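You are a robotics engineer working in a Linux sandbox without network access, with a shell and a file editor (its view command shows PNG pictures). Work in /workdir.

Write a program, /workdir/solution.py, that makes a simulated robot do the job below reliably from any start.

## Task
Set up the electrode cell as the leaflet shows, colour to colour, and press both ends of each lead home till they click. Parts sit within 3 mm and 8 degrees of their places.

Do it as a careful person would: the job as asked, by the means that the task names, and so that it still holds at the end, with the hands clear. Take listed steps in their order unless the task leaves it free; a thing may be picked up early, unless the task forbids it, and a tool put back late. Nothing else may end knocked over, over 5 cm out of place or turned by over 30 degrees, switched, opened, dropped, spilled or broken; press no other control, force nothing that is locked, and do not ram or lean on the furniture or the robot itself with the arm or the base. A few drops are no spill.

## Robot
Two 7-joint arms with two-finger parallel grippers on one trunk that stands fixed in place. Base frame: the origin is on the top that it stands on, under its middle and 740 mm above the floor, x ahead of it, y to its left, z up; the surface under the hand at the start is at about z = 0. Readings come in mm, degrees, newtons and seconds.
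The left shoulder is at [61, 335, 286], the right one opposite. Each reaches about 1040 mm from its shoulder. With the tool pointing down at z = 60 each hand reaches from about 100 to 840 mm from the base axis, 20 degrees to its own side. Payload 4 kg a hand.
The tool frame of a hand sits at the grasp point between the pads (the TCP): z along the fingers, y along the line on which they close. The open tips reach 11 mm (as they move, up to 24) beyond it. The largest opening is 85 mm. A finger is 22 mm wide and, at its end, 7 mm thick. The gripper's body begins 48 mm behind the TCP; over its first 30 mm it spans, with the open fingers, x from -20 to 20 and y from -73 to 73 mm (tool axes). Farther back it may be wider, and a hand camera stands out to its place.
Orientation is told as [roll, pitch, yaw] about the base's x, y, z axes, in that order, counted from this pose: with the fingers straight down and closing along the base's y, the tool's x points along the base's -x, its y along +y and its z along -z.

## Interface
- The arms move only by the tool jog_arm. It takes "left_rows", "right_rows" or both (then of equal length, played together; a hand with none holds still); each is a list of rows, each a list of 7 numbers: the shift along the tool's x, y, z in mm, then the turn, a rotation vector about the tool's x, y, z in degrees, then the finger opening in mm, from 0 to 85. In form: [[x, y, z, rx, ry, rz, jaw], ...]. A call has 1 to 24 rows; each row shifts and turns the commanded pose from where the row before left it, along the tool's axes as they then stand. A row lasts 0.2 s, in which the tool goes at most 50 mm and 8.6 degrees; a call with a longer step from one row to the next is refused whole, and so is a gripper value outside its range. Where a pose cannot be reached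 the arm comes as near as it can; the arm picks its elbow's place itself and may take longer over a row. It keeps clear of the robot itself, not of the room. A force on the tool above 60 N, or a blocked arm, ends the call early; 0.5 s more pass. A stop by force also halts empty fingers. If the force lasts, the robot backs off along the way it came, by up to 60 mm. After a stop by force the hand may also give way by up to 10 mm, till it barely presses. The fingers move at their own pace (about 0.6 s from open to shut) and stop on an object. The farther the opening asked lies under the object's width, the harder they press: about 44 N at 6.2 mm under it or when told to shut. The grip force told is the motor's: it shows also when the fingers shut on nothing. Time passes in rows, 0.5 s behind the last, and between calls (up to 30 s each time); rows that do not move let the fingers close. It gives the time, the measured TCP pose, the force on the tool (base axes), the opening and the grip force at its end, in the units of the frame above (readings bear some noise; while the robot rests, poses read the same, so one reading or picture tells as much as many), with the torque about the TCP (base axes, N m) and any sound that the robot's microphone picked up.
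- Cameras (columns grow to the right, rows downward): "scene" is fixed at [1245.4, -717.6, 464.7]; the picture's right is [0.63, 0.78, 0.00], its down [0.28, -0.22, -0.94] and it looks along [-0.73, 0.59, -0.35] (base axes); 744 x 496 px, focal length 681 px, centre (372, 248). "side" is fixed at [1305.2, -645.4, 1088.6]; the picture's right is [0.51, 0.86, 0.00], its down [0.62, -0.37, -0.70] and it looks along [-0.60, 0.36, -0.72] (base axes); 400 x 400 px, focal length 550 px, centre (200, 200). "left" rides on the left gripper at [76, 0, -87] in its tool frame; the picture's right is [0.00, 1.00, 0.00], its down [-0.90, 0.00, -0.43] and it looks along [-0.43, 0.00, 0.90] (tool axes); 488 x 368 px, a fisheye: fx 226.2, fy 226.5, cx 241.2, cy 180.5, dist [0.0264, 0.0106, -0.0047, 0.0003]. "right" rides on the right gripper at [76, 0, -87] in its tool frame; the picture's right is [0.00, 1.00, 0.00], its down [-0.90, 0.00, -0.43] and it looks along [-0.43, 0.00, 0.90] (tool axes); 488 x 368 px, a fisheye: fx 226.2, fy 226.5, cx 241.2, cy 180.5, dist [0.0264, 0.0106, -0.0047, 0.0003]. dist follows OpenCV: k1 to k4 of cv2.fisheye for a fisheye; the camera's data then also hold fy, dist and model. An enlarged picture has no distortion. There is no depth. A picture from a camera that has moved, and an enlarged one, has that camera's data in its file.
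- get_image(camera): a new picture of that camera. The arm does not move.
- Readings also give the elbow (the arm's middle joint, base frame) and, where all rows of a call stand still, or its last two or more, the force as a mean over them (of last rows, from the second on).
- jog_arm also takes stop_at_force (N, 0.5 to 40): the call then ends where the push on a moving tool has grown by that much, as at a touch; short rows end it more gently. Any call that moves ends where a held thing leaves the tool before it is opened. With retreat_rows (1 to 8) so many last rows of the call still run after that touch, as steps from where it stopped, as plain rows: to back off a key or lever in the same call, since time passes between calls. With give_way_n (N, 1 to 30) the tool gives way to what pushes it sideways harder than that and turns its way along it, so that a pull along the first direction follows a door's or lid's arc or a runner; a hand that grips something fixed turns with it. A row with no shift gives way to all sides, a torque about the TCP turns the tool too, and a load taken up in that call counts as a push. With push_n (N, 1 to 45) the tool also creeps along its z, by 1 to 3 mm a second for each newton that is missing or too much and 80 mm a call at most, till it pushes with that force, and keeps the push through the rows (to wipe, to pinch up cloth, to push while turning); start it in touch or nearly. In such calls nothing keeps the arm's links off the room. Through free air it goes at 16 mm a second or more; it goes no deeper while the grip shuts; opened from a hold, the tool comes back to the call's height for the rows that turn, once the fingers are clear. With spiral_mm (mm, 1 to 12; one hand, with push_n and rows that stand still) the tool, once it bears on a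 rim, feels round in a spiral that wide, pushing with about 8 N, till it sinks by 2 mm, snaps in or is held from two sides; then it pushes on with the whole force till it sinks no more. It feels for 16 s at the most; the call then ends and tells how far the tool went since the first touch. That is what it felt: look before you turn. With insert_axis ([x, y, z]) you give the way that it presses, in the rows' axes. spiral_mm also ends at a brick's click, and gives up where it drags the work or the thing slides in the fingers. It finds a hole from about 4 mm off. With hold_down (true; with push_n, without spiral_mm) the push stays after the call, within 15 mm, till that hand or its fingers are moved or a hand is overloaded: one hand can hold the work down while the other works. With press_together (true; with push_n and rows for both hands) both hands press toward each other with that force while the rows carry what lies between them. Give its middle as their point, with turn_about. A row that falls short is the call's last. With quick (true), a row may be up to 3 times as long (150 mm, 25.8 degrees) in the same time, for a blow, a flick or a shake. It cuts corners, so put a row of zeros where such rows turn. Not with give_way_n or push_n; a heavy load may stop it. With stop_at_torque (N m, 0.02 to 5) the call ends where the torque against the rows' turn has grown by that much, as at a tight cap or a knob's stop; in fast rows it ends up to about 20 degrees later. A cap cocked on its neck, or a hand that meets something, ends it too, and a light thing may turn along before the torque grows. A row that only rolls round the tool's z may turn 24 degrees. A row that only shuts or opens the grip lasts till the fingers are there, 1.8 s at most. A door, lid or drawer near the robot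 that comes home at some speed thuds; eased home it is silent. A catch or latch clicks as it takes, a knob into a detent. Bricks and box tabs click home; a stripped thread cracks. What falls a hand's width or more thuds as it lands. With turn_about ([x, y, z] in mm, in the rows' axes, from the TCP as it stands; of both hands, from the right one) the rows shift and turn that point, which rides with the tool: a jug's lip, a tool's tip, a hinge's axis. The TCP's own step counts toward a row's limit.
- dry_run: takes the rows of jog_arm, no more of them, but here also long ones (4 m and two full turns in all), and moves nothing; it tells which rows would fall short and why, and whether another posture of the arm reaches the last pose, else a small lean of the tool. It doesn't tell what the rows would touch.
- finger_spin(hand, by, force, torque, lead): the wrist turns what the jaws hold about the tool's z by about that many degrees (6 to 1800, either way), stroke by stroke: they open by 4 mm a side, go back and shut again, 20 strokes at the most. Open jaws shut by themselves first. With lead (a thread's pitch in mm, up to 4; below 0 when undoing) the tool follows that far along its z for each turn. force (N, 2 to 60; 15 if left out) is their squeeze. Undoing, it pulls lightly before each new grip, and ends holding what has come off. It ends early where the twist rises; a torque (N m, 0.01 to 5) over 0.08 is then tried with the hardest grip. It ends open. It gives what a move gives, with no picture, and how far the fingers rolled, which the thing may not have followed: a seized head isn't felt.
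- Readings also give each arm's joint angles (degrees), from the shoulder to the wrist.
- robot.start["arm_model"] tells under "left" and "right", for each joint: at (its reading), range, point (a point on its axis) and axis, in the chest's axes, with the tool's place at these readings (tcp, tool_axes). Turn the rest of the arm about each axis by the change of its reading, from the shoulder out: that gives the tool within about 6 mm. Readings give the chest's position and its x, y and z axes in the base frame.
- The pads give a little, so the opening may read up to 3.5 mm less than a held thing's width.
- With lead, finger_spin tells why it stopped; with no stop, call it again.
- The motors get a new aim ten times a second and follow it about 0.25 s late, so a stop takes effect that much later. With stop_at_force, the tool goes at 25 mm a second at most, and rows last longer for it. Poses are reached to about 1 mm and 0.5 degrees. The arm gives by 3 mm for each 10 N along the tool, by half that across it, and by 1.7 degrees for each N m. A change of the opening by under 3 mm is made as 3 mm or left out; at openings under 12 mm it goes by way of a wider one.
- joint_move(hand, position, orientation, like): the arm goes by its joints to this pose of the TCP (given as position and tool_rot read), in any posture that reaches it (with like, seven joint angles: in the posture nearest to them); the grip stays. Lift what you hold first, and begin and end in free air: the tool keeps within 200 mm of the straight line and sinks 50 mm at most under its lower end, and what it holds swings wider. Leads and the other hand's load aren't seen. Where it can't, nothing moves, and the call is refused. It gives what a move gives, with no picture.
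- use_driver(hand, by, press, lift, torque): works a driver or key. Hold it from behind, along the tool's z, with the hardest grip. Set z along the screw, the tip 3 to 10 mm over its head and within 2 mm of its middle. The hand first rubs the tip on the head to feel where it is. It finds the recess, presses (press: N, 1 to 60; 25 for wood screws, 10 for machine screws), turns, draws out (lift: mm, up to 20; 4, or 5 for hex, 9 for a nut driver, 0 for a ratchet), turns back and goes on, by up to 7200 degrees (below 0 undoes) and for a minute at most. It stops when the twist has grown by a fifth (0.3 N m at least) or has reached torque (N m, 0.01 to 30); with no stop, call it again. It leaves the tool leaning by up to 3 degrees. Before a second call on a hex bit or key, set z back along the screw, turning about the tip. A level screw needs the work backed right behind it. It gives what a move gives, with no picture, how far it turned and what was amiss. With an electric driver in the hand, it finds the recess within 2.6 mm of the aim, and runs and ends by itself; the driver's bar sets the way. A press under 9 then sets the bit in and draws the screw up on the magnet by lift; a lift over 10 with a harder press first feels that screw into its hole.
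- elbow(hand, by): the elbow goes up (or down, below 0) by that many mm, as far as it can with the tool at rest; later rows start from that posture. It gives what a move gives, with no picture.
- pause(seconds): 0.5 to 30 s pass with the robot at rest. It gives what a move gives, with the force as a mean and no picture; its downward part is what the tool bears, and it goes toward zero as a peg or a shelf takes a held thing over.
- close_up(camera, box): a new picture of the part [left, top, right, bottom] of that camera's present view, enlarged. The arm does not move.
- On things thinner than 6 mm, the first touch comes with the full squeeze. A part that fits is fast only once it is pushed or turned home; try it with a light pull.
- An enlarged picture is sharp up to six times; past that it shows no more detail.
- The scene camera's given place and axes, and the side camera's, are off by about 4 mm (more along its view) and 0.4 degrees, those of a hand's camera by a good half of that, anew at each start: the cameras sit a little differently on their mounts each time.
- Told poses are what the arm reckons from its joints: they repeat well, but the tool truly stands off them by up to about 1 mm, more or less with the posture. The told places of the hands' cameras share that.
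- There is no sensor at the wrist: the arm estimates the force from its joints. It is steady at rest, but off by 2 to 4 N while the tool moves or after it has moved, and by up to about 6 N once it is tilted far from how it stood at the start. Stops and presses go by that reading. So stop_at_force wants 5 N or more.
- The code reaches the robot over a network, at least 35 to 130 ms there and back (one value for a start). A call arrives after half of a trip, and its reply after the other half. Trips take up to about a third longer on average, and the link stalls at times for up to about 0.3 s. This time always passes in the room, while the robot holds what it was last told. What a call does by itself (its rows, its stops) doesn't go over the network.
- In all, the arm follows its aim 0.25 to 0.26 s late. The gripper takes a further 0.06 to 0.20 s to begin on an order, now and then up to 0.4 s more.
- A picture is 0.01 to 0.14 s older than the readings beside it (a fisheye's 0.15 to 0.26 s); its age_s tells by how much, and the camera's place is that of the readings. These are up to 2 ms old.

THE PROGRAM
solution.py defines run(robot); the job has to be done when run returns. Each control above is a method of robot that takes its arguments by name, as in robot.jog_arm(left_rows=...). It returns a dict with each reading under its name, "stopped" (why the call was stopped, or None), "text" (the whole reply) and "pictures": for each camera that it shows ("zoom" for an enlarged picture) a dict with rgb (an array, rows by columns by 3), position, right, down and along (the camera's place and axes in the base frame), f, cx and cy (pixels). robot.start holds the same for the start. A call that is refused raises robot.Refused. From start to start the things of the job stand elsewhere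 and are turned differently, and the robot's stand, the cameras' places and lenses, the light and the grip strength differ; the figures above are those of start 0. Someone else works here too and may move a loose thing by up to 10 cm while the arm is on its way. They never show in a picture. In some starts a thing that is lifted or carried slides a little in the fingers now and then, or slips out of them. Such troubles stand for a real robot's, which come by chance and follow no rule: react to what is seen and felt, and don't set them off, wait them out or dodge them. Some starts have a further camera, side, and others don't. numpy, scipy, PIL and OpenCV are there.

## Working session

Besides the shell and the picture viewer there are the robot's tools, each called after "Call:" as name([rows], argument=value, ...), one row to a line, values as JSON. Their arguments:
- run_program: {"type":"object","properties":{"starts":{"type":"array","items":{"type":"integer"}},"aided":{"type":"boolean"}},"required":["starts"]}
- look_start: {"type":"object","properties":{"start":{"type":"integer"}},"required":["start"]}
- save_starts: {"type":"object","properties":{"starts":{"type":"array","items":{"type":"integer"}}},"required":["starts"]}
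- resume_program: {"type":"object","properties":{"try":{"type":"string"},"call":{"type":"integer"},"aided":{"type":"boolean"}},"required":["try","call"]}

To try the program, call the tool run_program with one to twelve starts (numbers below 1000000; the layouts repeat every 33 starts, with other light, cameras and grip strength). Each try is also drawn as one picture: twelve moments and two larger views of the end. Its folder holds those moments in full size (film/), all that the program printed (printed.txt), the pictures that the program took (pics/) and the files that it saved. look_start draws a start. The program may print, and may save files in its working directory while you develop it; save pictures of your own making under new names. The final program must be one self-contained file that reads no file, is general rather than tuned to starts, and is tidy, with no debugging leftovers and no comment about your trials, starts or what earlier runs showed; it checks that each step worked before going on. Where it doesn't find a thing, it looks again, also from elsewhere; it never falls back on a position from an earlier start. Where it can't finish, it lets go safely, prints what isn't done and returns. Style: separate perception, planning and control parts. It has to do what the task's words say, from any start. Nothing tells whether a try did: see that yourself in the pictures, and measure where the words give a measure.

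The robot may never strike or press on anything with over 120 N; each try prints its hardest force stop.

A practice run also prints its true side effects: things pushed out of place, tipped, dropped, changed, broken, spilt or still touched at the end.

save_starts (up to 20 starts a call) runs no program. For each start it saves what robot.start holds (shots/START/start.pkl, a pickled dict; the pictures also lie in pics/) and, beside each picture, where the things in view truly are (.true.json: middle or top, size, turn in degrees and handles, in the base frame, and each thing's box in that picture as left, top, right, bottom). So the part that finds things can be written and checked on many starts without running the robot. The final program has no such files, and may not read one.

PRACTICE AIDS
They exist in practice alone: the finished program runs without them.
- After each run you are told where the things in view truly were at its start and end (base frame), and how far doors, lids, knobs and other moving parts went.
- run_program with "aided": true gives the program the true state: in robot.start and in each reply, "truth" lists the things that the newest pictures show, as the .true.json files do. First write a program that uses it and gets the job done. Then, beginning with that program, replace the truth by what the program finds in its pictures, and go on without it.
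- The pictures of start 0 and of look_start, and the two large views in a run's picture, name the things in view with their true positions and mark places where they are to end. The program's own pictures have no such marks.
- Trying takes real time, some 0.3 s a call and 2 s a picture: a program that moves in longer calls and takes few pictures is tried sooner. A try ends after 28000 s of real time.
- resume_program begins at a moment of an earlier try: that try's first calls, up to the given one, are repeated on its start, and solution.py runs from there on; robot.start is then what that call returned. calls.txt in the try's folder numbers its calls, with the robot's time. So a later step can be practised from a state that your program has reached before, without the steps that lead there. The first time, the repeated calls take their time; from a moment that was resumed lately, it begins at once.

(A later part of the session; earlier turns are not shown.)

```bash
cd /workdir; cat src/e_plan.py
```

```text
class Handling(NamedTuple):
    """How a kind of part is gripped, by its round body, and put in."""
    width: float
    body: tuple                         # the stretch of its axis that the pads may hold
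    bite: float                         # how much of that they should
    steepest: float                     # how far the fingers may lean from that axis as it goes in
    gape: float                         # the opening to come with, the one to hold with and the one to let go with
    hold: float
    leave: float
    lift: float                         # how far it is lifted clear
    entry: float                        # how far it goes into its seat
    mouth: float                        # how far the seat's mouth lies behind the seated part's origin
    catch: float                        # how far before its seat it meets a catch


HOVER = 60.0                            # the hand takes a last look from so far before a grasp
STANDOFF = 16.0                         # and with the part so far before its seat's mouth
STRADDLE = 34.0                         # the opening with one finger inside the glass and one outside
DANGLE = 505.0                          # how far a lead reaches down from its connector
CORD_GAPE = 16.0                        # the opening to come to a cable with
HANDLING = {
    "glass": Handling(56, (25, 60), 22, 30, 72, 52, 66, 15, 11, 11, 0),
    "magnet": Handling(19, (0, 11), 4, 0, 29, 15.5, 21, 15, 45, 45, 0),
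    "lid": Handling(60, (8, 22), 12, 30, 76, 55, 70, 15, 10, 8, 0),
    "electrode": Handling(12, (-14, 14), 17, 105, 22, 6, 18, 48, 44, -14, 0),
    "connector": Handling(15, (-10.5, 10.5), 13, 105, 22, 5, 21, 25, 10, -15, 5),
    "plug": Handling(12, (-7, 14), 19, 105, 20, 3, 18, 25, 14, -14, 5),
}


def centred(name, held):
    """How a round part lies in the tool frame once the pads have closed on its sides or its ends."""
    along = axis(held, 2)
    flat = unit(along * (Y if abs(along[1]) > 0.75 else X + Z))
    place = middle(name, held) if name != "lid" else origin(held)
    R = turn(unit(np.cross(along, flat)), angle(along, flat))
    return pose(place * [1, 0, 1], R) @ shifted(held, -place)


def load_spheres(name, held):
    """Spheres round a part that lies so in the tool frame."""
    rows = []
    for T, half, _ in placed(held, KINDS[name].solids):
        radius = min(half)
        spans = [np.linspace(radius - h, h - radius, int(np.ceil((h - radius) / radius * 1.5)) + 1) for h in half]
        rows += [(*centre, radius) for centre in carry(T, block(*spans))]
    return np.array(rows)


def covered(G, stations, tip):
    """Which of these places on a part's axis the pads cover."""
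    line = carry(invert(G), stations[:, None] * Z)
    return (abs(line[..., 0]) < 10.5) & (line[..., 2] < tip - 1.5) & (line[..., 2] > tip - 30)


def grasps(name, T, least=0.45):
    """Tool poses on a part, in its own frame, and how poor a hold each gives."""
    how, upright = HANDLING[sort_of(name)], abs(T[2, 2]) > 0.7
    low, high = how.body
    if upright:
        rolls, stations = np.arange(0, 180, 15), high - np.array([0.5, 0.75][:1 + (name != "magnet")]) * how.bite
    else:                                                 # close level with the table
        rolls, stations = np.degrees(np.arctan2(T[2, 1], T[2, 0])) + np.array([0, -10, 10]), np.arange(low - 6, high + 7, 2)
    roll, tilt, station, flip = grid(rolls, np.arange(-150, 151, 15), stations, [0, 180])
    keep = abs(tilt) <= (45 if upright else 150)
    roll, tilt, station, flip = roll[keep], tilt[keep], station[keep], flip[keep]
    G = pose(station[:, None] * Z, turn(Z, roll) @ turn(Y, tilt) @ DOWN @ turn(Z, flip))
    tools, tip = T @ G, tip_reach(how.width)
    down = -tools[:, 2, 2]
    corner = 11 * abs(tools[:, 2, 0]) + (how.gape / 2 + 7) * abs(tools[:, 2, 1])
    floor = T[2, 3] - (how.width / 2 if not upright else 100 if sort_of(name) == "electrode" else 0)
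    depth = np.minimum(np.interp(abs(tilt), [0, 90], [how.bite / 2, 7]),
                       (tools[:, 2, 3] - corner - floor - 2) / np.maximum(down, 0.05))
    G = G @ pose((depth - tip)[:, None] * Z)
    held = 0.5 * covered(G, np.arange(low + 0.25, high, 0.5), tip).sum(1)
    cost = (12 if how.catch and least > 0.3 else 4) * (1 - np.minimum(held / (0.88 * how.bite - 0.5), 1)) + (1 - down) + 5 * abs(tools[:, 2, 1])
    keep = (held >= least * how.bite) & (down > 0.45)
    G, cost = G[keep], cost[keep]
    own = Obstacles(KINDS[name].solids[1:], -np.inf)
    cost += squeeze(np.minimum(*(own.room(G, hand_spheres(w)) for w in (how.gape, how.width))) + 0.5) / 2
    return G[np.isfinite(cost)], cost[np.isfinite(cost)]


def squeeze(room):
    """The cost of having so little room."""
    return np.where(room > 0.3, 4 * np.exp(-np.maximum(room, 0) / 2.5), np.inf)


def backed(tools, distance):
    return tools @ pose(-distance * Z)


def cheapest(cost, likeness=None):
    """The indices of the finite costs, lowest first; of those that are alike, only the lowest."""
    order = np.argsort(cost)[:np.isfinite(cost).sum()]
    if likeness is None or not len(order):
        return order
    return order[np.sort(np.unique(np.round(likeness[order]), axis=0, return_index=True)[1])]


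def manner(name, G):
    """What tells grasps apart as a part goes in: their roll doesn't, unless the part's own does."""
    return np.c_[G[:, 2, 0] * 10, G[:, 2, 2] * 10, G[:, 2, 3] / 2, G[:, 0, :2] * 10 * (name == "lid"),
                 G[:, 0, :3] * (sort_of(name) == "connector")]


def reach_costs(arm, world, tools, gape):
    """Postures and costs to come to these tool poses with open fingers, and to lift from them."""
    postures, cost = arm.best_postures(np.stack([backed(tools, HOVER), tools, shifted(tools, 50 * Z)], 1), world)
    live = np.isfinite(cost)
    cost[live] += 2 * squeeze(np.min([world.room(backed(tools[live], d), hand_spheres(gape)) for d in (0, 20, HOVER)], 0))
    return postures, cost


def shunned(scene, tools):
    """The cost of trying again much like what went wrong."""
    return sum(5 * np.exp(-(distance / 30) ** 2 - (degrees / 20) ** 2)
               for distance, degrees in (gap(miss, tools) for miss in scene.misses))


def tangle(tools, gape, strands, snag=14.0):
    """The cost of the cables and ends that would get under the open fingers, or between them and be snagged."""
    local, radii = carry(invert(tools), strands[:, :3]), strands[:, 3]
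    behind = tip_reach(gape) + 1 + radii - local[..., 2]
    x, y = abs(local[..., 0]) - radii, abs(local[..., 1]) - radii - gape / 2
    within = (behind > 0) & (x < np.interp(behind, [36, 46], [12, 22]))
    between, under = within & (y < 0), within & (y > -2 * radii) & (y < np.interp(behind, [0, 8, 38, 48], [8, 14, 15, 36]))
    flat, thick = strands[:, 2] < 4.5, radii > 3.6
    return np.maximum(between * np.where(flat, 0.3, 1) * snag, under * np.where(thick, 12, np.where(flat, 1, 3))).max(-1, initial=0)


def pick_costs(arm, scene, name, tools, gape):
    """Postures and costs to take a part from where it is with the hand at these poses."""
    world = scene.obstacles([name], -5)
    postures, cost = reach_costs(arm, world, tools, gape)
    live = np.isfinite(cost)
    lifted = np.min([world.room(shifted(tools[live], height * Z), hand_spheres(gape - 6)) for height in (18, 36, 54)], 0)
    own, others = scene.strands(name)
    cost[live] += squeeze(lifted + 1) + shunned(scene, tools[live]) + tangle(tools[live], gape, own, 1.5) + tangle(tools[live], gape, others)
    return postures, cost


def is_overhung(scene, name):
    """Whether a loose end of a lead would catch on something as it is lifted."""
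    if sort_of(name) not in TAILS:
        return False
    spheres = load_spheres(name, scene.poses[name])
    return scene.obstacles([name], -5).clearance(spheres[:, :3] + np.arange(15, 70, 8)[:, None, None] * Z, spheres[:, 3]).min() < -1


def seat_costs(arm, scene, name, G, goals):
    """Postures and costs to put a part, gripped so, into each of the goals."""
    host, how = SEATS[name][0], HANDLING[sort_of(name)]
    world = scene.obstacles([name, host if host != "potentiostat" else "glass"], -5)
    tools = goals @ G
    before = shifted(tools, axis(goals[0], 2) * (how.entry + STANDOFF))
    postures, cost = arm.best_postures(np.stack([before, tools, backed(tools, 40)], 1), world)
    if angle(axis(G, 2), -Z) > how.steepest + 1:
        cost += np.inf
    live = np.isfinite(cost)
    if live.any():
        closed, open_ = hand_spheres(how.width), hand_spheres(how.leave)
        cost[live] += squeeze(np.min([world.room(before[live], closed), world.room(tools[live], closed),
                                      *(world.room(backed(tools[live], d), open_) for d in (0, 15, 40))], 0))
    return postures, cost


def seat_options(scene, name):
    """The poses that a part may take in its seat, and their costs."""
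    sort, seat = sort_of(name), scene.seat(name)
    goals = seat @ spin(Z, np.arange(0, 360, 360 if sort == "lid" else 5 if sort == "connector" else 10))
    cost = np.zeros(len(goals))
    if sort == "magnet":                                  # the fingers don't reach the glass's floor
        goals = shifted(goals, 11.5 * Z)
    if sort == "connector":                               # its cable should run clear of the pins, toward its plug
        others = [carry(scene.seat(other), 20 * Z) for other in SEATS if "electrode" in other and other != SEATS[name][0]]
        cable = carry(goals, 6 * Z + np.arange(10, 50, 4)[:, None] * X)
        cost += 2.5 * np.exp(-(norm((cable[:, :, None] - others)[..., :2]).min((1, 2)) / 13) ** 2)
        plug_at = origin(scene.seat(name.replace("connector", "plug")) @ pose(150 * Z))
        cost += (angle(axis(goals, 0), (plug_at - origin(seat)) * [1, 1, 0]) / 130) ** 2
    return goals, cost


class Plan(NamedTuple):
    cost: float = np.inf                # infinity if there is no way
    grasp: np.ndarray = None            # the tool in the part's frame
    gape: float = 0.0
    pick_posture: np.ndarray = None
    goal: np.ndarray = None             # the part's pose
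    place_posture: np.ndarray = None


def plan_seat(arm, scene, name, grasp, posture):
    """The best way for a part that is gripped so to go into its seat, from about this posture."""
    goals, goal_costs = seat_options(scene, name)
    postures, cost = seat_costs(arm, scene, name, grasp, goals)
    cost += goal_costs + 0.5 * abs(postures - posture).max(1)
    return Plan(cost.min(), grasp, HANDLING[sort_of(name)].gape, posture, goals[cost.argmin()], postures[cost.argmin()])


def plan_install(arm, scene, name):
    """The best way to take a part from where it is to its seat."""
    T, best = scene.poses[name], Plan()
    G, hold_costs = grasps(name, T)
    if not len(G) or is_overhung(scene, name):
        return best
    picks, costs = pick_costs(arm, scene, name, T @ G, HANDLING[sort_of(name)].gape)
    costs += hold_costs
    for i in cheapest(costs, manner(name, G)):
        if costs[i] + 0.5 < best.cost:
            plan = plan_seat(arm, scene, name, G[i], picks[i])
            best = min(best, plan._replace(cost=plan.cost + costs[i]), key=lambda one: one.cost)
    return best


def free_spots(scene, name):
    """Places on the table before the potentiostat to put a part down on, and the cost of how hemmed in they are."""
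    x, y = grid(np.arange(-190, 171, 60), [-150, -195, -240])
    places = carry(scene.poses["potentiostat"], np.c_[x, y, 0 * x]) * [1, 1, 0]
    room = Obstacles(scene.obstacles([name]).solids, -np.inf).distance(places + 8 * Z) - KINDS[name].size
    cost = 2 * np.exp(-room / 25)
    for colour in LEADS:
        ends = [origin(scene.poses[end]) * [1, 1, 0] for end in ends_of(colour) if end in scene.poses and end != name]
        if ends:
            cost += 4 * np.exp(-norm(places[:, None] - np.linspace(ends[0], ends[-1], 20)).min(1) / 35)
    return places[room > 10], cost[room > 10]


def handy_poses(arm, scene, name):
    """Poses on the free spots, and the costs of taking a part from them to its seat."""
    T, how, world = scene.poses[name], HANDLING[sort_of(name)], scene.obstacles([name], -5)
    places, crowding = free_spots(scene, name)
    if abs(T[2, 2]) < 0.7:
        height, R = how.width / 2, frame(axis(T, 2) * [1, 1, 0], axis(T, 0))
    else:
        height, R = T[2, 3] - scene.ground(name), T[:3, :3]
    spot, yaw = grid(range(len(places)), np.arange(0, 360, 30))
    poses = pose(places[spot.astype(int)] + height * Z, turn(Z, yaw) @ R)
    goals, goal_costs = seat_options(scene, name)
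    G, hold_costs = grasps(name, pose(height * Z, R))
    kinds = cheapest(hold_costs, manner(name, G))[:60]
    rest = np.array([hold_costs[i] + (seat_costs(arm, scene, name, G[i], goals)[1] + goal_costs).min() for i in kinds])
    cost = np.full(len(poses), np.inf)
    for i in cheapest(rest)[:4 * bool(len(poses))]:
        cost = np.minimum(cost, rest[i] + reach_costs(arm, world, poses @ G[kinds[i]], how.gape)[1])
    return poses, cost + crowding[spot.astype(int)]


def plan_fetch(arm, scene, name):
    """The best way to put a part down where it is handy. For that any hold will do, also one by its
    ends or a skew one, in which the closing fingers turn it. The cost is that of going on from there,
    or that of the grip if it is greater."""
    T, how, world = scene.poses[name], HANDLING[sort_of(name)], scene.obstacles([name], -5)
    poses, onward = handy_poses(arm, scene, name)
    G, hold_costs = grasps(name, T, 0.2)
    if not len(G) or not np.isfinite(onward).any() or is_overhung(scene, name):
        return Plan()
    poses, onward = poses[np.isfinite(onward)], onward[np.isfinite(onward)]
    distance, degrees = gap(T, poses)
    stations = np.arange(-30.0, 30)
    pads = covered(G, stations, tip_reach(how.width))
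    off_middle = abs(pads @ stations) / pads.sum(1)
    holds = [(0, 0)] if abs(T[2, 2]) > 0.7 else [(0, skew) for skew in (0, -15, 15, -30, 30, -45, 45)]
    holds += [(90, skew) for skew in (0, -15, 15, -30, 30) if len(holds) > 1 and sort_of(name) == "connector"]
    best, lowest = Plan(), np.inf
    for across, skew in holds:
        K, gape = spin(T[2, :3], across + skew), how.gape + across / 12 + 32 * np.sin(np.radians(abs(skew)))
        picks, costs = pick_costs(arm, scene, name, T @ K @ G, gape)
        costs += hold_costs + (skew / 22) ** 2 + across / 90 + (off_middle / 2) ** 2 * bool(across or skew)
        costs += squeeze(np.minimum(Obstacles(KINDS[name].solids, -np.inf).room(K @ G, hand_spheres(gape)) + 2,
                                    Obstacles(KINDS[name].solids[1:], -np.inf).room(K @ G, hand_spheres(gape - 7)) + 2))
        grips = spin(T[2, :3], across) @ G
        for i in cheapest(costs, np.c_[G[:, :3, 2] * 10, G[:, :3, 0]])[:3]:
            if costs[i] + onward.min() < lowest:
                postures, cost = reach_costs(arm, world, poses @ grips[i], gape)
                cost += costs[i] + onward + distance / 250 + degrees / 90 + 0.5 * abs(postures - picks[i]).max(1)
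                if cost.min() < lowest:
                    j, lowest = cost.argmin(), cost.min()
                    best = Plan(max(onward[j], costs[i] - 2), K @ G[i], gape, picks[i], poses[j], postures[j])
    return best


class Hoist(NamedTuple):
    """A way to move an end of a lead by its cable."""
    cost: float = np.inf
    tool: np.ndarray = None             # the pose to grip the cable at
    pick_posture: np.ndarray = None
    hang: float = 0.0                   # how far the end dangles below the fingers
    touchdown: np.ndarray = None        # the pose at which it meets the table again
    release: np.ndarray = None          # and the one at which it lies there
    place_posture: np.ndarray = None


def plan_hoist(arm, scene, name, cord):
    """The best way to lift an end that the fingers can't get at, and to lay it out on a free spot."""
    world, tip = scene.obstacles([name], -5), tip_reach(CORD_GAPE)
    sure = np.flatnonzero((cord.lengths > 10) & (cord.errors < 4))
    which, tilt, bearing, roll = grid(sure, [0, 20, 40], np.arange(0, 360, 45), np.arange(0, 360, 22.5))
    which, R = which.astype(int), turn(Z, bearing) @ turn(Y, tilt) @ DOWN @ turn(Z, roll)
    askew = abs(cord.directions[which, None] @ R)[:, 0]
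    corner = 11 * abs(R[:, 2, 0]) + (CORD_GAPE / 2 + 7) * abs(R[:, 2, 1])
    depth = np.minimum(8.0, (cord.places[which, 2] + 1.5 - corner) / -R[:, 2, 2])
    keep = (askew[:, 1] < 0.4) & (askew[:, 2] < 0.8) & (depth > 1.5) & ((tilt > 0) | (bearing == 0))
    which, tools = which[keep], backed(pose(cord.places[which], R), (tip - depth)[:, None])[keep]
    spots, crowding = free_spots(scene, name)
    if not len(tools) or not len(spots):
        return Hoist()
    strands = np.concatenate([rows[(rows[:, 3] > 3.6) | (colour != colour_of(name))] for colour, rows in scene.cables.items()])
    picks, costs = reach_costs(arm, world, tools, CORD_GAPE)
    costs += (3 * askew[keep, 1] + (8 - depth[keep]) / 4 + (cord.lengths / 30 + cord.errors / 3)[which]
              + shunned(scene, tools) + tangle(tools, CORD_GAPE, strands)
              + squeeze(np.min([world.room(shifted(tools, height * Z), hand_spheres(0)) for height in (20, 40, 60)], 0)))
    spot, yaw = grid(range(len(spots)), np.arange(0, 360, 45))
    crowding += 3 * np.exp(-norm(spots - origin(scene.poses[name])) / 60)
    spots, crowding = spots[spot.astype(int)], crowding[spot.astype(int)]
    toward_cell, best = unit((origin(scene.seat("glass")) - spots) * [1, 0.2, 0]), Hoist()
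    for i in cheapest(costs, which[:, None] // 3)[:4]:
        hang, R = cord.lengths[which[i]] + 2 * KINDS[name].size, turn(Z, yaw) @ tools[i, :3, :3]
        touchdown = pose(spots + (hang + tip) * Z, R)
        release = pose(spots + (hang - KINDS[name].size) * toward_cell + (tip + 14) * Z, R)
        world = scene.tethered(name, cord.lengths[which[i]], [name])
        postures, cost = arm.best_postures(np.stack([touchdown, release, backed(release, 50)], 1), world)
        cost += (costs[i] + crowding + abs(postures - picks[i]).max(1) + angle(heading(yaw), X) / 90
                 + squeeze(np.min([world.room(T, hand_spheres(CORD_GAPE)) for T in (touchdown, release)], 0) / 4))
        if cost.min() < best.cost:
            j = cost.argmin()
            best = Hoist(cost[j], tools[i], picks[i], hang, touchdown[j], release[j], postures[j])
    return best


def plan_layout(arm, scene, name, tool, posture):
    """Tool poses and postures to lift a lead by its connector, from above its plug, and to let the plug down
    on a free spot. They are near to the pose and the posture in which the connector goes onto its electrode."""
    plug_name, world = ends_of(colour_of(name))[0], scene.obstacles()
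    spots, crowding = free_spots(scene, plug_name)
    x, y, _ = carry(invert(scene.poses["potentiostat"]), spots).T
    places = [spots[i] + (DANGLE + 90) * Z for i in cheapest(crowding + abs(x + 130) / 200 + abs(y + 230) / 30)[:1]]
    if plug_name in scene.poses:
        places.insert(0, origin(scene.poses[plug_name]) + (DANGLE + 90) * Z)
    stops = []
    for place in places:
        tools = np.array([arm.raised(T, 0) for T in pose(place, turn(Z, np.arange(0, 360, 15.0)) @ tool[:3, :3])])
        postures, cost = arm.best_postures(np.stack([tools, shifted(tools, -100 * Z)], 1), world)
        cost += norm(origin(tools) - place) / 30 + abs(postures - posture).max(1) + squeeze(world.room(tools, hand_spheres(15)) / 4)
        stops += [(tools[i], postures[i]) for i in cheapest(cost)[:1]]
    return stops


def plan_touch(arm, world, places):
    """The tool pose and the posture to bear down on one of these places with closed fingertips."""
    which, tilt, bearing, roll = grid(range(len(places)), [0, 15, 30], np.arange(0, 360, 45), np.arange(0, 360, 45))
    R = turn(Z, bearing) @ turn(Y, tilt) @ DOWN @ turn(Z, roll)
    corner = 11 * abs(R[:, 2, 0]) + 7 * abs(R[:, 2, 1])
    tools = backed(pose(places[which.astype(int)] + corner[:, None] * Z, R), tip_reach(0))
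    postures, cost = arm.best_postures(np.stack([backed(tools, HOVER), tools], 1), world)
    cost += tilt / 30 + squeeze(np.min([world.room(backed(tools, d), hand_spheres(0)) for d in (0, HOVER)], 0) / 8)
    return [(tools[i], postures[i]) for i in cheapest(cost)[:6]]


def plan_press(arm, scene, name):
    """Tool poses and postures to press on an end that is in its seat: on a connector's top, or on the
    shoulder of a plug, with the fingers round its tail."""
    T, world = scene.poses[name], scene.obstacles([name, SEATS[name][0]] if sort_of(name) == "connector" else [name])
    if sort_of(name) == "connector":
        return plan_touch(arm, world, carry(T, 10.5 * Z)[None])
    behind = carry(T, (14 + 11) * Z) + (tip_reach(7) - 8) * Z
    tools = pose(behind, frame(-Z, axis(scene.seat(name), 2) * [[1], [-1]]))
    postures, cost = arm.best_postures(np.stack([backed(tools, HOVER), tools], 1), world)
    return [(tools[i], postures[i]) for i in cheapest(cost)]


def plan_nudge(arm, scene):
    """How to drag the magnet toward the middle of the glass with one fingertip on its top, while the other
    finger stays outside the wall. Gives the tool poses at both ends of the stroke, and the posture."""
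    glass, magnet = (origin(scene.poses[name]) for name in ("glass", "magnet"))
    bearing, flip, face, share = grid(np.arange(0, 360, 15), [0, 180], np.arange(11, 16), [1, 0.7, 0.5, 0.25])
    spheres, half = hand_spheres(STRADDLE), share[:, None] * (glass - magnet) * [0.5, 0.5, 0]
    midway = pose(glass + heading(bearing) * (face + STRADDLE / 2)[:, None] + (15 + tip_reach(STRADDLE)) * Z,
                  turn(Z, bearing + 90 + flip) @ DOWN)
    strokes = np.stack([shifted(midway, -half), shifted(midway, half)], 1)
    beside = abs(carry(invert(strokes[:, 0]), magnet))
    off_top = np.hypot(np.maximum(beside[:, 0] - 10, 0), np.maximum(abs(beside[:, 1] - STRADDLE / 2 - 3.5) - 3.5, 0))
    points = carry(strokes, spheres[0]) - glass
    wall = np.hypot(norm(points[..., :2]) - 26.5, np.maximum(points[..., 2] - 58.5, 0)) - 1.5 - spheres[1]
    world = scene.obstacles(["glass", "magnet"])
    postures, cost = arm.best_postures(strokes, world)
    cost += squeeze(wall.min((1, 2))) + squeeze(world.room(strokes, spheres).min(1)) + squeeze(6.5 - off_top) + 4 * (1 - share)
    if cost.min() == np.inf:
        raise Trouble("no finger gets at the magnet")
    return strokes[cost.argmin()], postures[cost.argmin()]
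```

```bash
cd /workdir; cat src/f_hand.py src/g_observer.py
```

```text
# ======================================================================================
# Control
# ======================================================================================

class Link:
    """The robot, with its newest reply and readings, and a count of the clicks that it heard."""

    def __init__(self, robot):
        self.robot, self.reply, self.readings, self.clicks = robot, robot.start, dict(robot.start), 0

    def call(self, control, **arguments):
        try:
            self.reply = getattr(self.robot, control)(**arguments)
        except self.robot.Refused as refusal:
            raise Trouble(f"{control} was refused: {refusal}") from None
        self.readings.update(self.reply)
        self.clicks += bool(re.search(r"heard:.*(snap|click)", self.reply["text"]))
        return self.reply

    def colour_cast(self, camera):
        return colour_cast(self.call("get_image", camera=camera)["pictures"][camera]["rgb"])

    def close_up(self, camera, place, radius):
        """An enlarged picture of a ball round a place, which is given in the camera's frame."""
        lens = self.robot.start["pictures"][camera]
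        half, size = lens["f"] * np.arctan(radius / norm(place)), np.array(lens["rgb"].shape[1::-1])
        spot = np.clip(project(place, *optics(lens)), min(half, 60), size - min(half, 60))
        corners = np.r_[np.maximum(spot - half, 0), np.minimum(spot + half, size)]
        return self.call("close_up", camera=camera, box=[int(round(c)) for c in corners])["pictures"]["zoom"]


class SceneCamera:
    """The fixed camera, which sees from the side what a hand's camera sees from above."""

    def __init__(self, link):
        self.link, self.told = link, camera_pose(link.robot.start["pictures"]["scene"])
        self.correction, self.cast = np.eye(4), link.colour_cast("scene")

    def picture(self, target, radius):
        picture = self.link.close_up("scene", carry(invert(self.correction @ self.told), target), radius)
        return View(picture, self.correction, self.cast)


class Hand:
    """One arm with its gripper and camera."""

    def __init__(self, link, name):
        start = link.robot.start
        self.link, self.name = link, name
        self.arm = Arm(start["arm_model"][name], pose(start["chest position"], np.array(start["chest axes"]).T))
        self.correction = np.eye(4)     # from the camera's told place to its true one
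        self.cast = np.ones(3)
        self.aim = self.pose            # the commanded pose
        self.jaw = min(self.opening, 85.0)
        self.load = None                # spheres round what is held

    def reading(self, what):
        return self.link.readings[f"{self.name}_{what}"]

    @property
    def pose(self):
        R = Rotation.from_euler("xyz", self.reading("tool_rot"), degrees=True).as_matrix()
        return pose(self.reading("position"), R @ DOWN)

    @property
    def joints(self):
        return np.radians(self.reading("joint angles"))

    @property
    def opening(self):
        return self.reading("opening")

    @property
    def force(self):
        return np.array(self.reading("force"))

    def spheres(self):
        return hand_spheres(self.opening, self.load)

    def solids(self):
        """This arm as an obstacle for the other."""
        tool, points, _ = self.arm.forward(self.joints)
        limbs = [post(a - 50 * unit(b - a), b + 50 * unit(b - a), 60) for a, b in (points[[1, 3]], points[[3, 5]])]
        return limbs + placed(tool, [post(-360 * Z, -100 * Z, 60), box([-62, 106], [-28, 28], [-140, -75]),
                                     box([-22, 22], [-76, 76], [-110, 25])])

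    def jog(self, rows, **options):
        rows = [[float(v) for v in row] + [float(self.jaw)] for row in rows]
        return self.link.call("jog_arm", **{f"{self.name}_rows": rows}, **options)

    def follow(self, path, **options):
        """Go through these poses; tells whether the arm got to the last one."""
        for first in range(0, len(path), 24):
            poses = np.array([self.aim, *path[first:first + 24]])
            steps = invert(poses[:-1]) @ poses[1:]
            reply = self.jog(np.c_[origin(steps), rotvec(steps[:, :3, :3])], **options)
            if reply["stopped"] or "out of reach" in reply["text"]:
                self.aim = self.pose
                if "on the row's line" in reply["text"]:
                    line = np.concatenate([straight(a, b, 0.2) for a, b in zip(poses, poses[1:])])
                    self.aim = line[norm(origin(line) - origin(self.pose)).argmin()]
                return False
            self.aim = poses[-1]
        return True

    def go(self, goal, step=45.0, **options):
        return self.follow(straight(self.aim, goal, step), **options)

    def feel(self, goal, step=2.5, force=6.0):
        """Go slowly till the tool touches something; tells whether it got there untouched."""
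        return self.go(goal, step, stop_at_force=force)

    def line_up(self, goal, way, distances):
        """Come along a line to these distances before a goal. The arm lags behind its aim, steadily
        while it keeps its way: gives the aim that takes the tool to the goal."""
        aim = goal
        for distance in distances:
            if not self.feel(shifted(aim, -distance * way), 5):
                raise Trouble("something is in the hand's way")
            aim = self.aim @ invert(self.pose) @ goal
        return aim

    def seek(self, way):
        """Feel round, pressing lightly, for the hole whose rim the load bears on."""
        self.jog(np.zeros((2, 6)), push_n=8, spiral_mm=4, insert_axis=(way @ self.pose[:3, :3]).tolist())
        self.aim = self.pose

    def press(self, goal, way, idle, limit):
        """Push on toward a goal step by step till it clicks, or the force has grown from the idle one by
        the limit, or the tool is well past the goal. Tells whether the limit was reached."""
        clicks = self.link.clicks
        for _ in range(40):
            push = (idle - self.force) @ way
            if self.link.clicks > clicks or push > limit or origin(self.pose - goal) @ way > 5:
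                break
            sideways = self.force - idle + way * push
            self.go(shifted(self.aim, 2 * way + unit(sideways) * np.clip(norm(sideways) / 8 - 0.4, 0, 0.8)))
        return push > limit

    def hold_down(self, force):
        self.jog(np.zeros((2, 6)), push_n=force, hold_down=True)
        self.aim = self.pose

    def ease(self, way):
        """Take back the part of the aim that only presses along this way."""
        self.go(shifted(self.aim, way * min(origin(self.pose - self.aim) @ way, 0)))

    def rest(self, seconds=0.5):
        self.link.call("pause", seconds=seconds)

    def grip(self, jaw):
        self.jaw = float(np.clip(jaw, 0, 85))
        self.jog([np.zeros(6)])

    def joint_move(self, goal, posture):
        angles = Rotation.from_matrix(goal[:3, :3] @ DOWN).as_euler("xyz", degrees=True)
        reply = self.link.call("joint_move", hand=self.name, position=origin(goal).tolist(),
                               orientation=angles.tolist(), like=np.degrees(posture).tolist())
        arrived = not reply["stopped"] and max(gap(self.pose, goal)) < 6
        self.aim = goal if arrived else self.pose
        return arrived

    def travel(self, world, stations, posture, cruise=0.0):
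        """Go clear of everything to the first of the stations; tells whether there was a way."""
        if max(gap(self.aim, self.pose)) > 2.5:
            self.aim = self.pose
        for _ in range(3):
            start = self.aim
            for legs in plan_route(self.arm, world, self.spheres(), start, self.joints, stations, posture, cruise):
                try:
                    if all(self.follow(T) if like is None else self.joint_move(T, like) for T, like in legs):
                        return True
                except Trouble:
                    pass
                if self.link.reply["stopped"]:
                    raise Trouble("the arm was stopped on its way")
                if gap(start, self.aim)[0] > 0:
                    break
            else:
                if world.room(start, self.spheres()) > 12 or not self.feel(shifted(start, 60 * Z), 5, 10):
                    break
        return False

    def view(self, picture):
        return View(picture, self.pose @ self.correction @ invert(self.pose), self.cast)

    def picture(self, target, radius):
        """An enlarged picture of a ball round the target."""
        self.rest()
        return self.view(self.link.close_up(self.name, carry(invert(self.pose @ CAMERA), target), radius))


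class Observer:
    """Takes a hand's camera where it is needed, and keeps the scene up to date."""

    TILES = ((520, 140), (180, 140), (860, 140), (700, -110))       # ahead, and toward the open side
    FINE = (3.0, 2.2, 1.6, 1.2, 1.0)

    def __init__(self, hand, scene):
        self.hand, self.scene, self.scene_camera = hand, scene, SceneCamera(hand.link)
        self.end_views = []

    def stand_over(self, target, distance, steepness, **wishes):
        hand, world = self.hand, self.scene.obstacles()
        for scale in (1.0, 1.35, 1.8):
            for tool, posture in plan_view(hand.arm, world, hand.joints, target, distance * scale, steepness, **wishes):
                if hand.travel(world, [tool], posture, self.scene.cruise()):
                    return
        raise Trouble("there is no place to look from")

    def look(self, target, radius, distance=200.0, steepness=(75, 90, 60, 45), **wishes):
        self.stand_over(target, distance, steepness, **wishes)
        return self.hand.picture(target, radius)

    def survey(self, steepness=(90, 75, 60)):
        """Pictures of the whole table."""
        views = []
        for x, y in self.TILES:
            target = np.array([x, y * self.scene.open_side, 0.0])
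            self.stand_over(target, 520, steepness, spare=340)
            if not self.scene.poses and not views:
                self.hand.cast = self.hand.link.colour_cast(self.hand.name)
            views.append(self.hand.picture(target, 290))
        return views

    def calibrate(self):
        """Learn the camera's true place by rolling the hand over the ring."""
        hand, world, series = self.hand, self.scene.obstacles(), []
        ring = self.scene.poses["potentiostat"] @ pose(RING + 11 * Z)
        model = [(corners - RING - 11 * Z, look) for corners, look in KINDS["potentiostat"].model[:2]]
        hand.grip(30)
        for height in (250, 95):
            tools = pose(origin(ring) + height * Z, DOWN @ turn(Z, np.arange(0, 360, 15)))
            postures, cost = hand.arm.best_postures(tools[:, None], world)
            cost += 3 * abs(postures[:, 6])
            if cost.min() < np.inf and hand.travel(world, [tools[cost.argmin()]], postures[cost.argmin()]):
                sightings = []
                for roll in (-110, 0, 110):
                    hand.go(tools[cost.argmin()] @ spin(Z, roll))
                    T, share = fit(model, [hand.picture(origin(ring), 50)], ring, (5, 5, 5, 0.3, 0.3, 0.01), (8, 6, 4, *self.FINE))
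                    sightings += [(hand.pose, origin(T))] * int(share > 0.4)
                series.append(sightings)
        hand.correction = calibrate(series, ring[2, 3])

    def align_scene_camera(self):
        """Move the scene camera so that it sees the potentiostat where the hand's camera does."""
        camera, T = self.scene_camera, self.scene.poses["potentiostat"]
        view = camera.picture(carry(T, [70, -30, 60]), 110)
        guesses = T @ pose(block([-8, 0, 8], [0], [-8, 0, 8]))
        found, share = best_fit(FRONT, [view], guesses, (6, 6, 6, 0.01, 0.01, 0.01), 10)
        if share > 0.25:
            camera.correction = pose(origin(T - found)) @ camera.correction

    def sketch(self, names, views, area=TABLE):
        """Note roughly where these things are."""
        for name in names:
            self.scene.poses.pop(name, None)
        for name in names:
            for T in self.candidates(name, views, area)[:1]:
                self.scene.note(name, T)

    def candidates(self, name, views, area=TABLE):
        """Where the views may show a thing, best first, but not where another is known to be."""
        rivals = [middle(other, T) for other, T in self.scene.poses.items()
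                  if other != name and name != "holder"
                  and (other in self.scene.seated or "electrode" in other or other in ("potentiostat", "lid"))]
        found = [T for T, share in self.scene.search(name, views, area)
                 if share > 0.6 * KINDS[name].enough and all(norm(middle(name, T) - rival) > 14 for rival in rivals)]
        plugs = [self.scene.poses[other] for other in PLUGS if other in self.scene.poses and name in CONNECTORS]
        return sorted(found, key=lambda T: any(gap(T, other)[0] < 18 for other in plugs))     # a plug passes for a connector

    def inspect(self, name, T, sides=1):
        """Look closely where a thing may be, from so many sides if it doesn't show. If it is there,
        measure its pose from two sides and note it."""
        kind, seen = self.scene.kinds[name], []
        distance, spare = max(200.0, 2.6 * kind.size), min(kind.size + 5, 60)
        for _ in range(sides + 1):
            target = middle(name, T)
            views = [self.look(target, kind.size + 25, distance, avoid=seen, spare=spare)]
            found, share = max([fit(kind.model, views, T, self.freedom(name, T), (5.0, 4.0, *self.FINE)),
                                *self.scene.search(name, views, around(target, kind.size + 30), 3)], key=lambda one: one[1])
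            if share > 0.8 * kind.enough:
                T = found
                if norm(middle(name, T) - target) < 20:
                    break
            else:
                seen.append(views[0].eye - target)
                if len(seen) == sides:
                    return False
        views.append(self.look(middle(name, T), kind.size + 20, distance, (65, 80, 50), avoid=[views[0].eye - target], spare=spare))
        T, share = fit(kind.model, views, T, self.freedom(name, T), (5.0, 4.0, *self.FINE))
        if share > kind.enough:
            self.scene.note(name, T)
        return share > kind.enough

    def look_round(self, place, count):
        """Wide views of a place from so many sides, as far as the hand gets there."""
        views, bulky = [], self.scene.solids(["potentiostat", "holder", "leaflet", "glass", "lid"])
        for steepness in ((75, 90, 60, 45), (60, 75, 45), (60, 75, 45))[-count:]:
            with suppress(Trouble):
                views.append(self.look(place, 110, 250, steepness, avoid=[view.eye - place for view in views], spare=30))
                views[-1].screen.solids = bulky + placed(self.hand.pose, [FINGERS])
        return views

    def inspect_end(self, name, place):
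        """Look round a place and note the cables there; and the end of a lead, if it is there."""
        scene = self.scene
        for _ in range(2):
            self.end_views = self.look_round(place, 3)
            if len(self.end_views) < 2:
                return False
            scene.cables = {colour: coloured_places(colour, self.end_views) for colour in LEADS}
            if name not in scene.find_ends(colour_of(name), self.end_views):
                return False
            place, aimed_at = origin(scene.poses[name]), place
            if norm(place - aimed_at) < 45:
                break
        return True

    def inspect_cord(self, name):
        """Follow the cable from the end that was inspected last."""
        farther_on = self.scene.cord(name, self.end_views).places[20]
        return self.scene.cord(name, self.end_views + self.look_round(farther_on, 2))

    @staticmethod
    def freedom(name, T):
        """How far a rough pose may be off: what stands keeps its height and stays upright."""
        return (3, 3, 3, 8, 8, 8) if abs(T[2, 2]) < 0.99 else (3, 3, 0.7, 0.2, 0.2, 4)

    def clues(self, name):
        """Where a thing may be, and from how many sides to look there: where it was last seen, then
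        round there, then all over the table."""
        scene = self.scene
        if name in scene.poses:
            last = scene.poses[name]
            yield last, 1
            scene.lose(name, origin(last))
        if name in scene.hints:
            place = scene.hints.pop(name)
            nearby = self.look(place, 190, 380, (90, 75, 60), spare=150)
            yield from zip(self.candidates(name, [nearby], around(place, 220)), (2, 1, 1))
        for steepness in ((90, 75, 60), (60, 75, 45)):
            yield from zip(self.candidates(name, self.survey(steepness)), (3, 2, 1, 1))

    def locate(self, name):
        tried = []
        for T, sides in self.clues(name):
            with suppress(Trouble):
                if sort_of(name) not in TAILS:
                    if self.inspect(name, T, sides):
                        return
                elif sum(norm(origin(T) - place) < 30 for place in tried) < (1 if sides < 3 else 2):
                    tried.append(origin(T))
                    if self.inspect_end(name, origin(T)):
                        return
        raise Trouble(f"the {name} isn't found")

    def refine(self, name, target=None, radius=None):
        """Correct a thing's pose by a picture from where the hand is; tells whether it shows there."""
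        kind, T = self.scene.kinds[name], self.scene.poses[name]
        view = self.hand.picture(middle(name, T) if target is None else target, radius or kind.size + 10)
        spread = (1.5, 1.5, 0.3, 0.3, 0.3, 2)
        T, share = fit(kind.model, [view], T, spread, self.FINE)
        if share > 0.6 * kind.enough:
            self.scene.note(name, T)
        return share > 0.6 * kind.enough

    def misaim(self, name, held):
        """How far the hand has to move beyond the plan for the held part to meet its seat, going by
        pictures that show both."""
        scene, sort, host, tool = self.scene, sort_of(name), SEATS[name][0], self.hand.pose
        how, host_pose = HANDLING[sort], scene.poses[host]
        mouth, tip = carry(scene.seat(name), how.mouth * Z), (how.mouth - how.entry) * Z
        if sort == "electrode":
            self.refine(host, mouth, 45)
            return origin(scene.poses[host] - host_pose)
        if sort not in TAILS:
            return np.zeros(3)
        model = [RINGS[colour_of(name)]] if sort == "plug" else KINDS[host].model
        weights, pulls = np.eye(3) / 2.0 ** 2, np.zeros(3)
        for camera in (self.hand, self.scene_camera):
            view = camera.picture(mouth + 12 * axis(scene.seat(name), 2), 45)
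            found, share = fit(model, [view], host_pose, (2, 2, 2, 0.01, 0.01, 0.01), (4.0, *self.FINE), count=80)
            shift, error = origin(found - host_pose), 0.4
            if camera is self.hand and share < 0.35:
                shift, error = np.zeros(3), 1.2
            elif camera is not self.hand:
                guess = shifted(tool @ held, shift)
                part, part_share = fit(KINDS[name].model, [view], guess, (1.5, 1.5, 1.5, 0.3, 3, 0.3), self.FINE, tool[:3, :3])
                shift, error = carry(guess, tip) - carry(part, tip), 0.4 if share > 0.3 and part_share > 0.12 else np.inf
            weight = (np.eye(3) - np.outer(unit(mouth - view.eye), unit(mouth - view.eye))) / error ** 2
            weights, pulls = weights + weight, pulls + weight @ shift
        return np.linalg.solve(weights, pulls)

    def find_sockets(self):
        """Correct the potentiostat's pose by a look at its front."""
        T, seen = self.scene.poses["potentiostat"], []
        target = carry(T, [SOCKETS["red"], -60, 48])
        for _ in range(3):
            view = self.look(target, 95, 250, (45, 60), toward=Z - 1.5 * axis(T, 1), avoid=seen, spare=60)
            guesses = T @ pose(block([0], [-5, 5, 15], [0]))
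            found, share = best_fit(FRONT, [view], guesses, (5, 5, 0.3, 0.05, 0.05, 3), 8)
            if share > 0.35:
                return self.scene.note("potentiostat", found)
            seen.append(view.eye - target)
        raise Trouble("the sockets aren't found")

    def look_into_glass(self):
        """Note where the glass in the ring is, and the magnet in it; tells which of them are there."""
        scene, seat = self.scene, self.scene.seat("glass")
        view = self.look(origin(seat), 48, 200, (90, 80), spare=80)
        glass, share = fit(GLASS_FLOOR, [view], seat, (1, 1, 1, 0.1, 0.1, 0.01), self.FINE)
        if share < 0.3 or gap(glass, seat)[0] > 4:
            return []
        scene.note("glass", pose(origin(glass) * [1, 1, 0] + seat[2, 3] * Z, seat[:3, :3]))
        guesses = scene.seat("magnet") @ pose(block([-10, 0, 10], [-10, 0, 10], [0]))
        magnet, share = best_fit(MAGNET_IN_GLASS, [view], guesses, (5, 5, 0.1, 0.01, 0.01, 0.01), 7)
        if share < 0.7:
            return ["glass"]
        scene.note("magnet", magnet)
        return ["glass", "magnet"]

    def check(self, name):
        """Look, from several sides if need be, whether a part is in its seat, and note its pose if so."""
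        if name in ("glass", "magnet"):
            return name in self.look_into_glass()
        kind, seat, sort, seen = KINDS[name], self.scene.seat(name), sort_of(name), []
        if sort == "connector" and name in self.scene.poses and abs(self.scene.poses[name][2, 2]) > 0.7:
            seat = pose(origin(seat), frame(axis(seat, 2), axis(self.scene.poses[name], 0)))
        target, model = middle(name, seat), kind.model[:2] if sort == "plug" else kind.model
        spread, leeway = ((3, 3, 1, 3, 3, 0.01), 8) if sort == "connector" else ((1.5, 1.5, 1.5, 2, 2, 2), 3.5)
        for _ in range(3):
            view = self.look(target, kind.size + 15, 200, (60, 75, 45), avoid=seen, spare=min(kind.size, 40))
            T, share = fit(model, [view], seat, spread, (5.0, 4.0, *self.FINE), seat[:3, :3])
            if share > kind.enough and gap(T, seat)[0] < leeway and gap(T, seat)[1] < 8:
                self.scene.note(name, T)
                return True
            seen.append(view.eye - target)
        return False

    def in_hand(self, name, held):
        """How a part lies in the tool frame, as it is seen between the fingers. It may have slid or swung in them."""
        kind, tool = KINDS[name], self.hand.pose
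        view = self.hand.picture(middle(name, tool @ held), kind.size + 15)
        T, share = fit(kind.model, [view], tool @ held, (1.5, 0.5, 0.7, 0.4, 2, 1), self.FINE, tool[:3, :3])
        x, z, swing = grid([-5, 0, 5], [-5, 0, 5], [-40, -20, 0, 20, 40])
        pads = pose((tip_reach(self.hand.opening) - 5) * Z)
        guesses = tool @ pads @ pose(np.c_[x, 0 * x, z], turn(Y, swing)) @ invert(pads) @ held
        other, other_share = best_fit(kind.model, [view], guesses, (3, 0.5, 3, 0.4, 10, 1), 4, tool[:3, :3])
        return invert(tool) @ (other if other_share > share + 0.15 else T)
```

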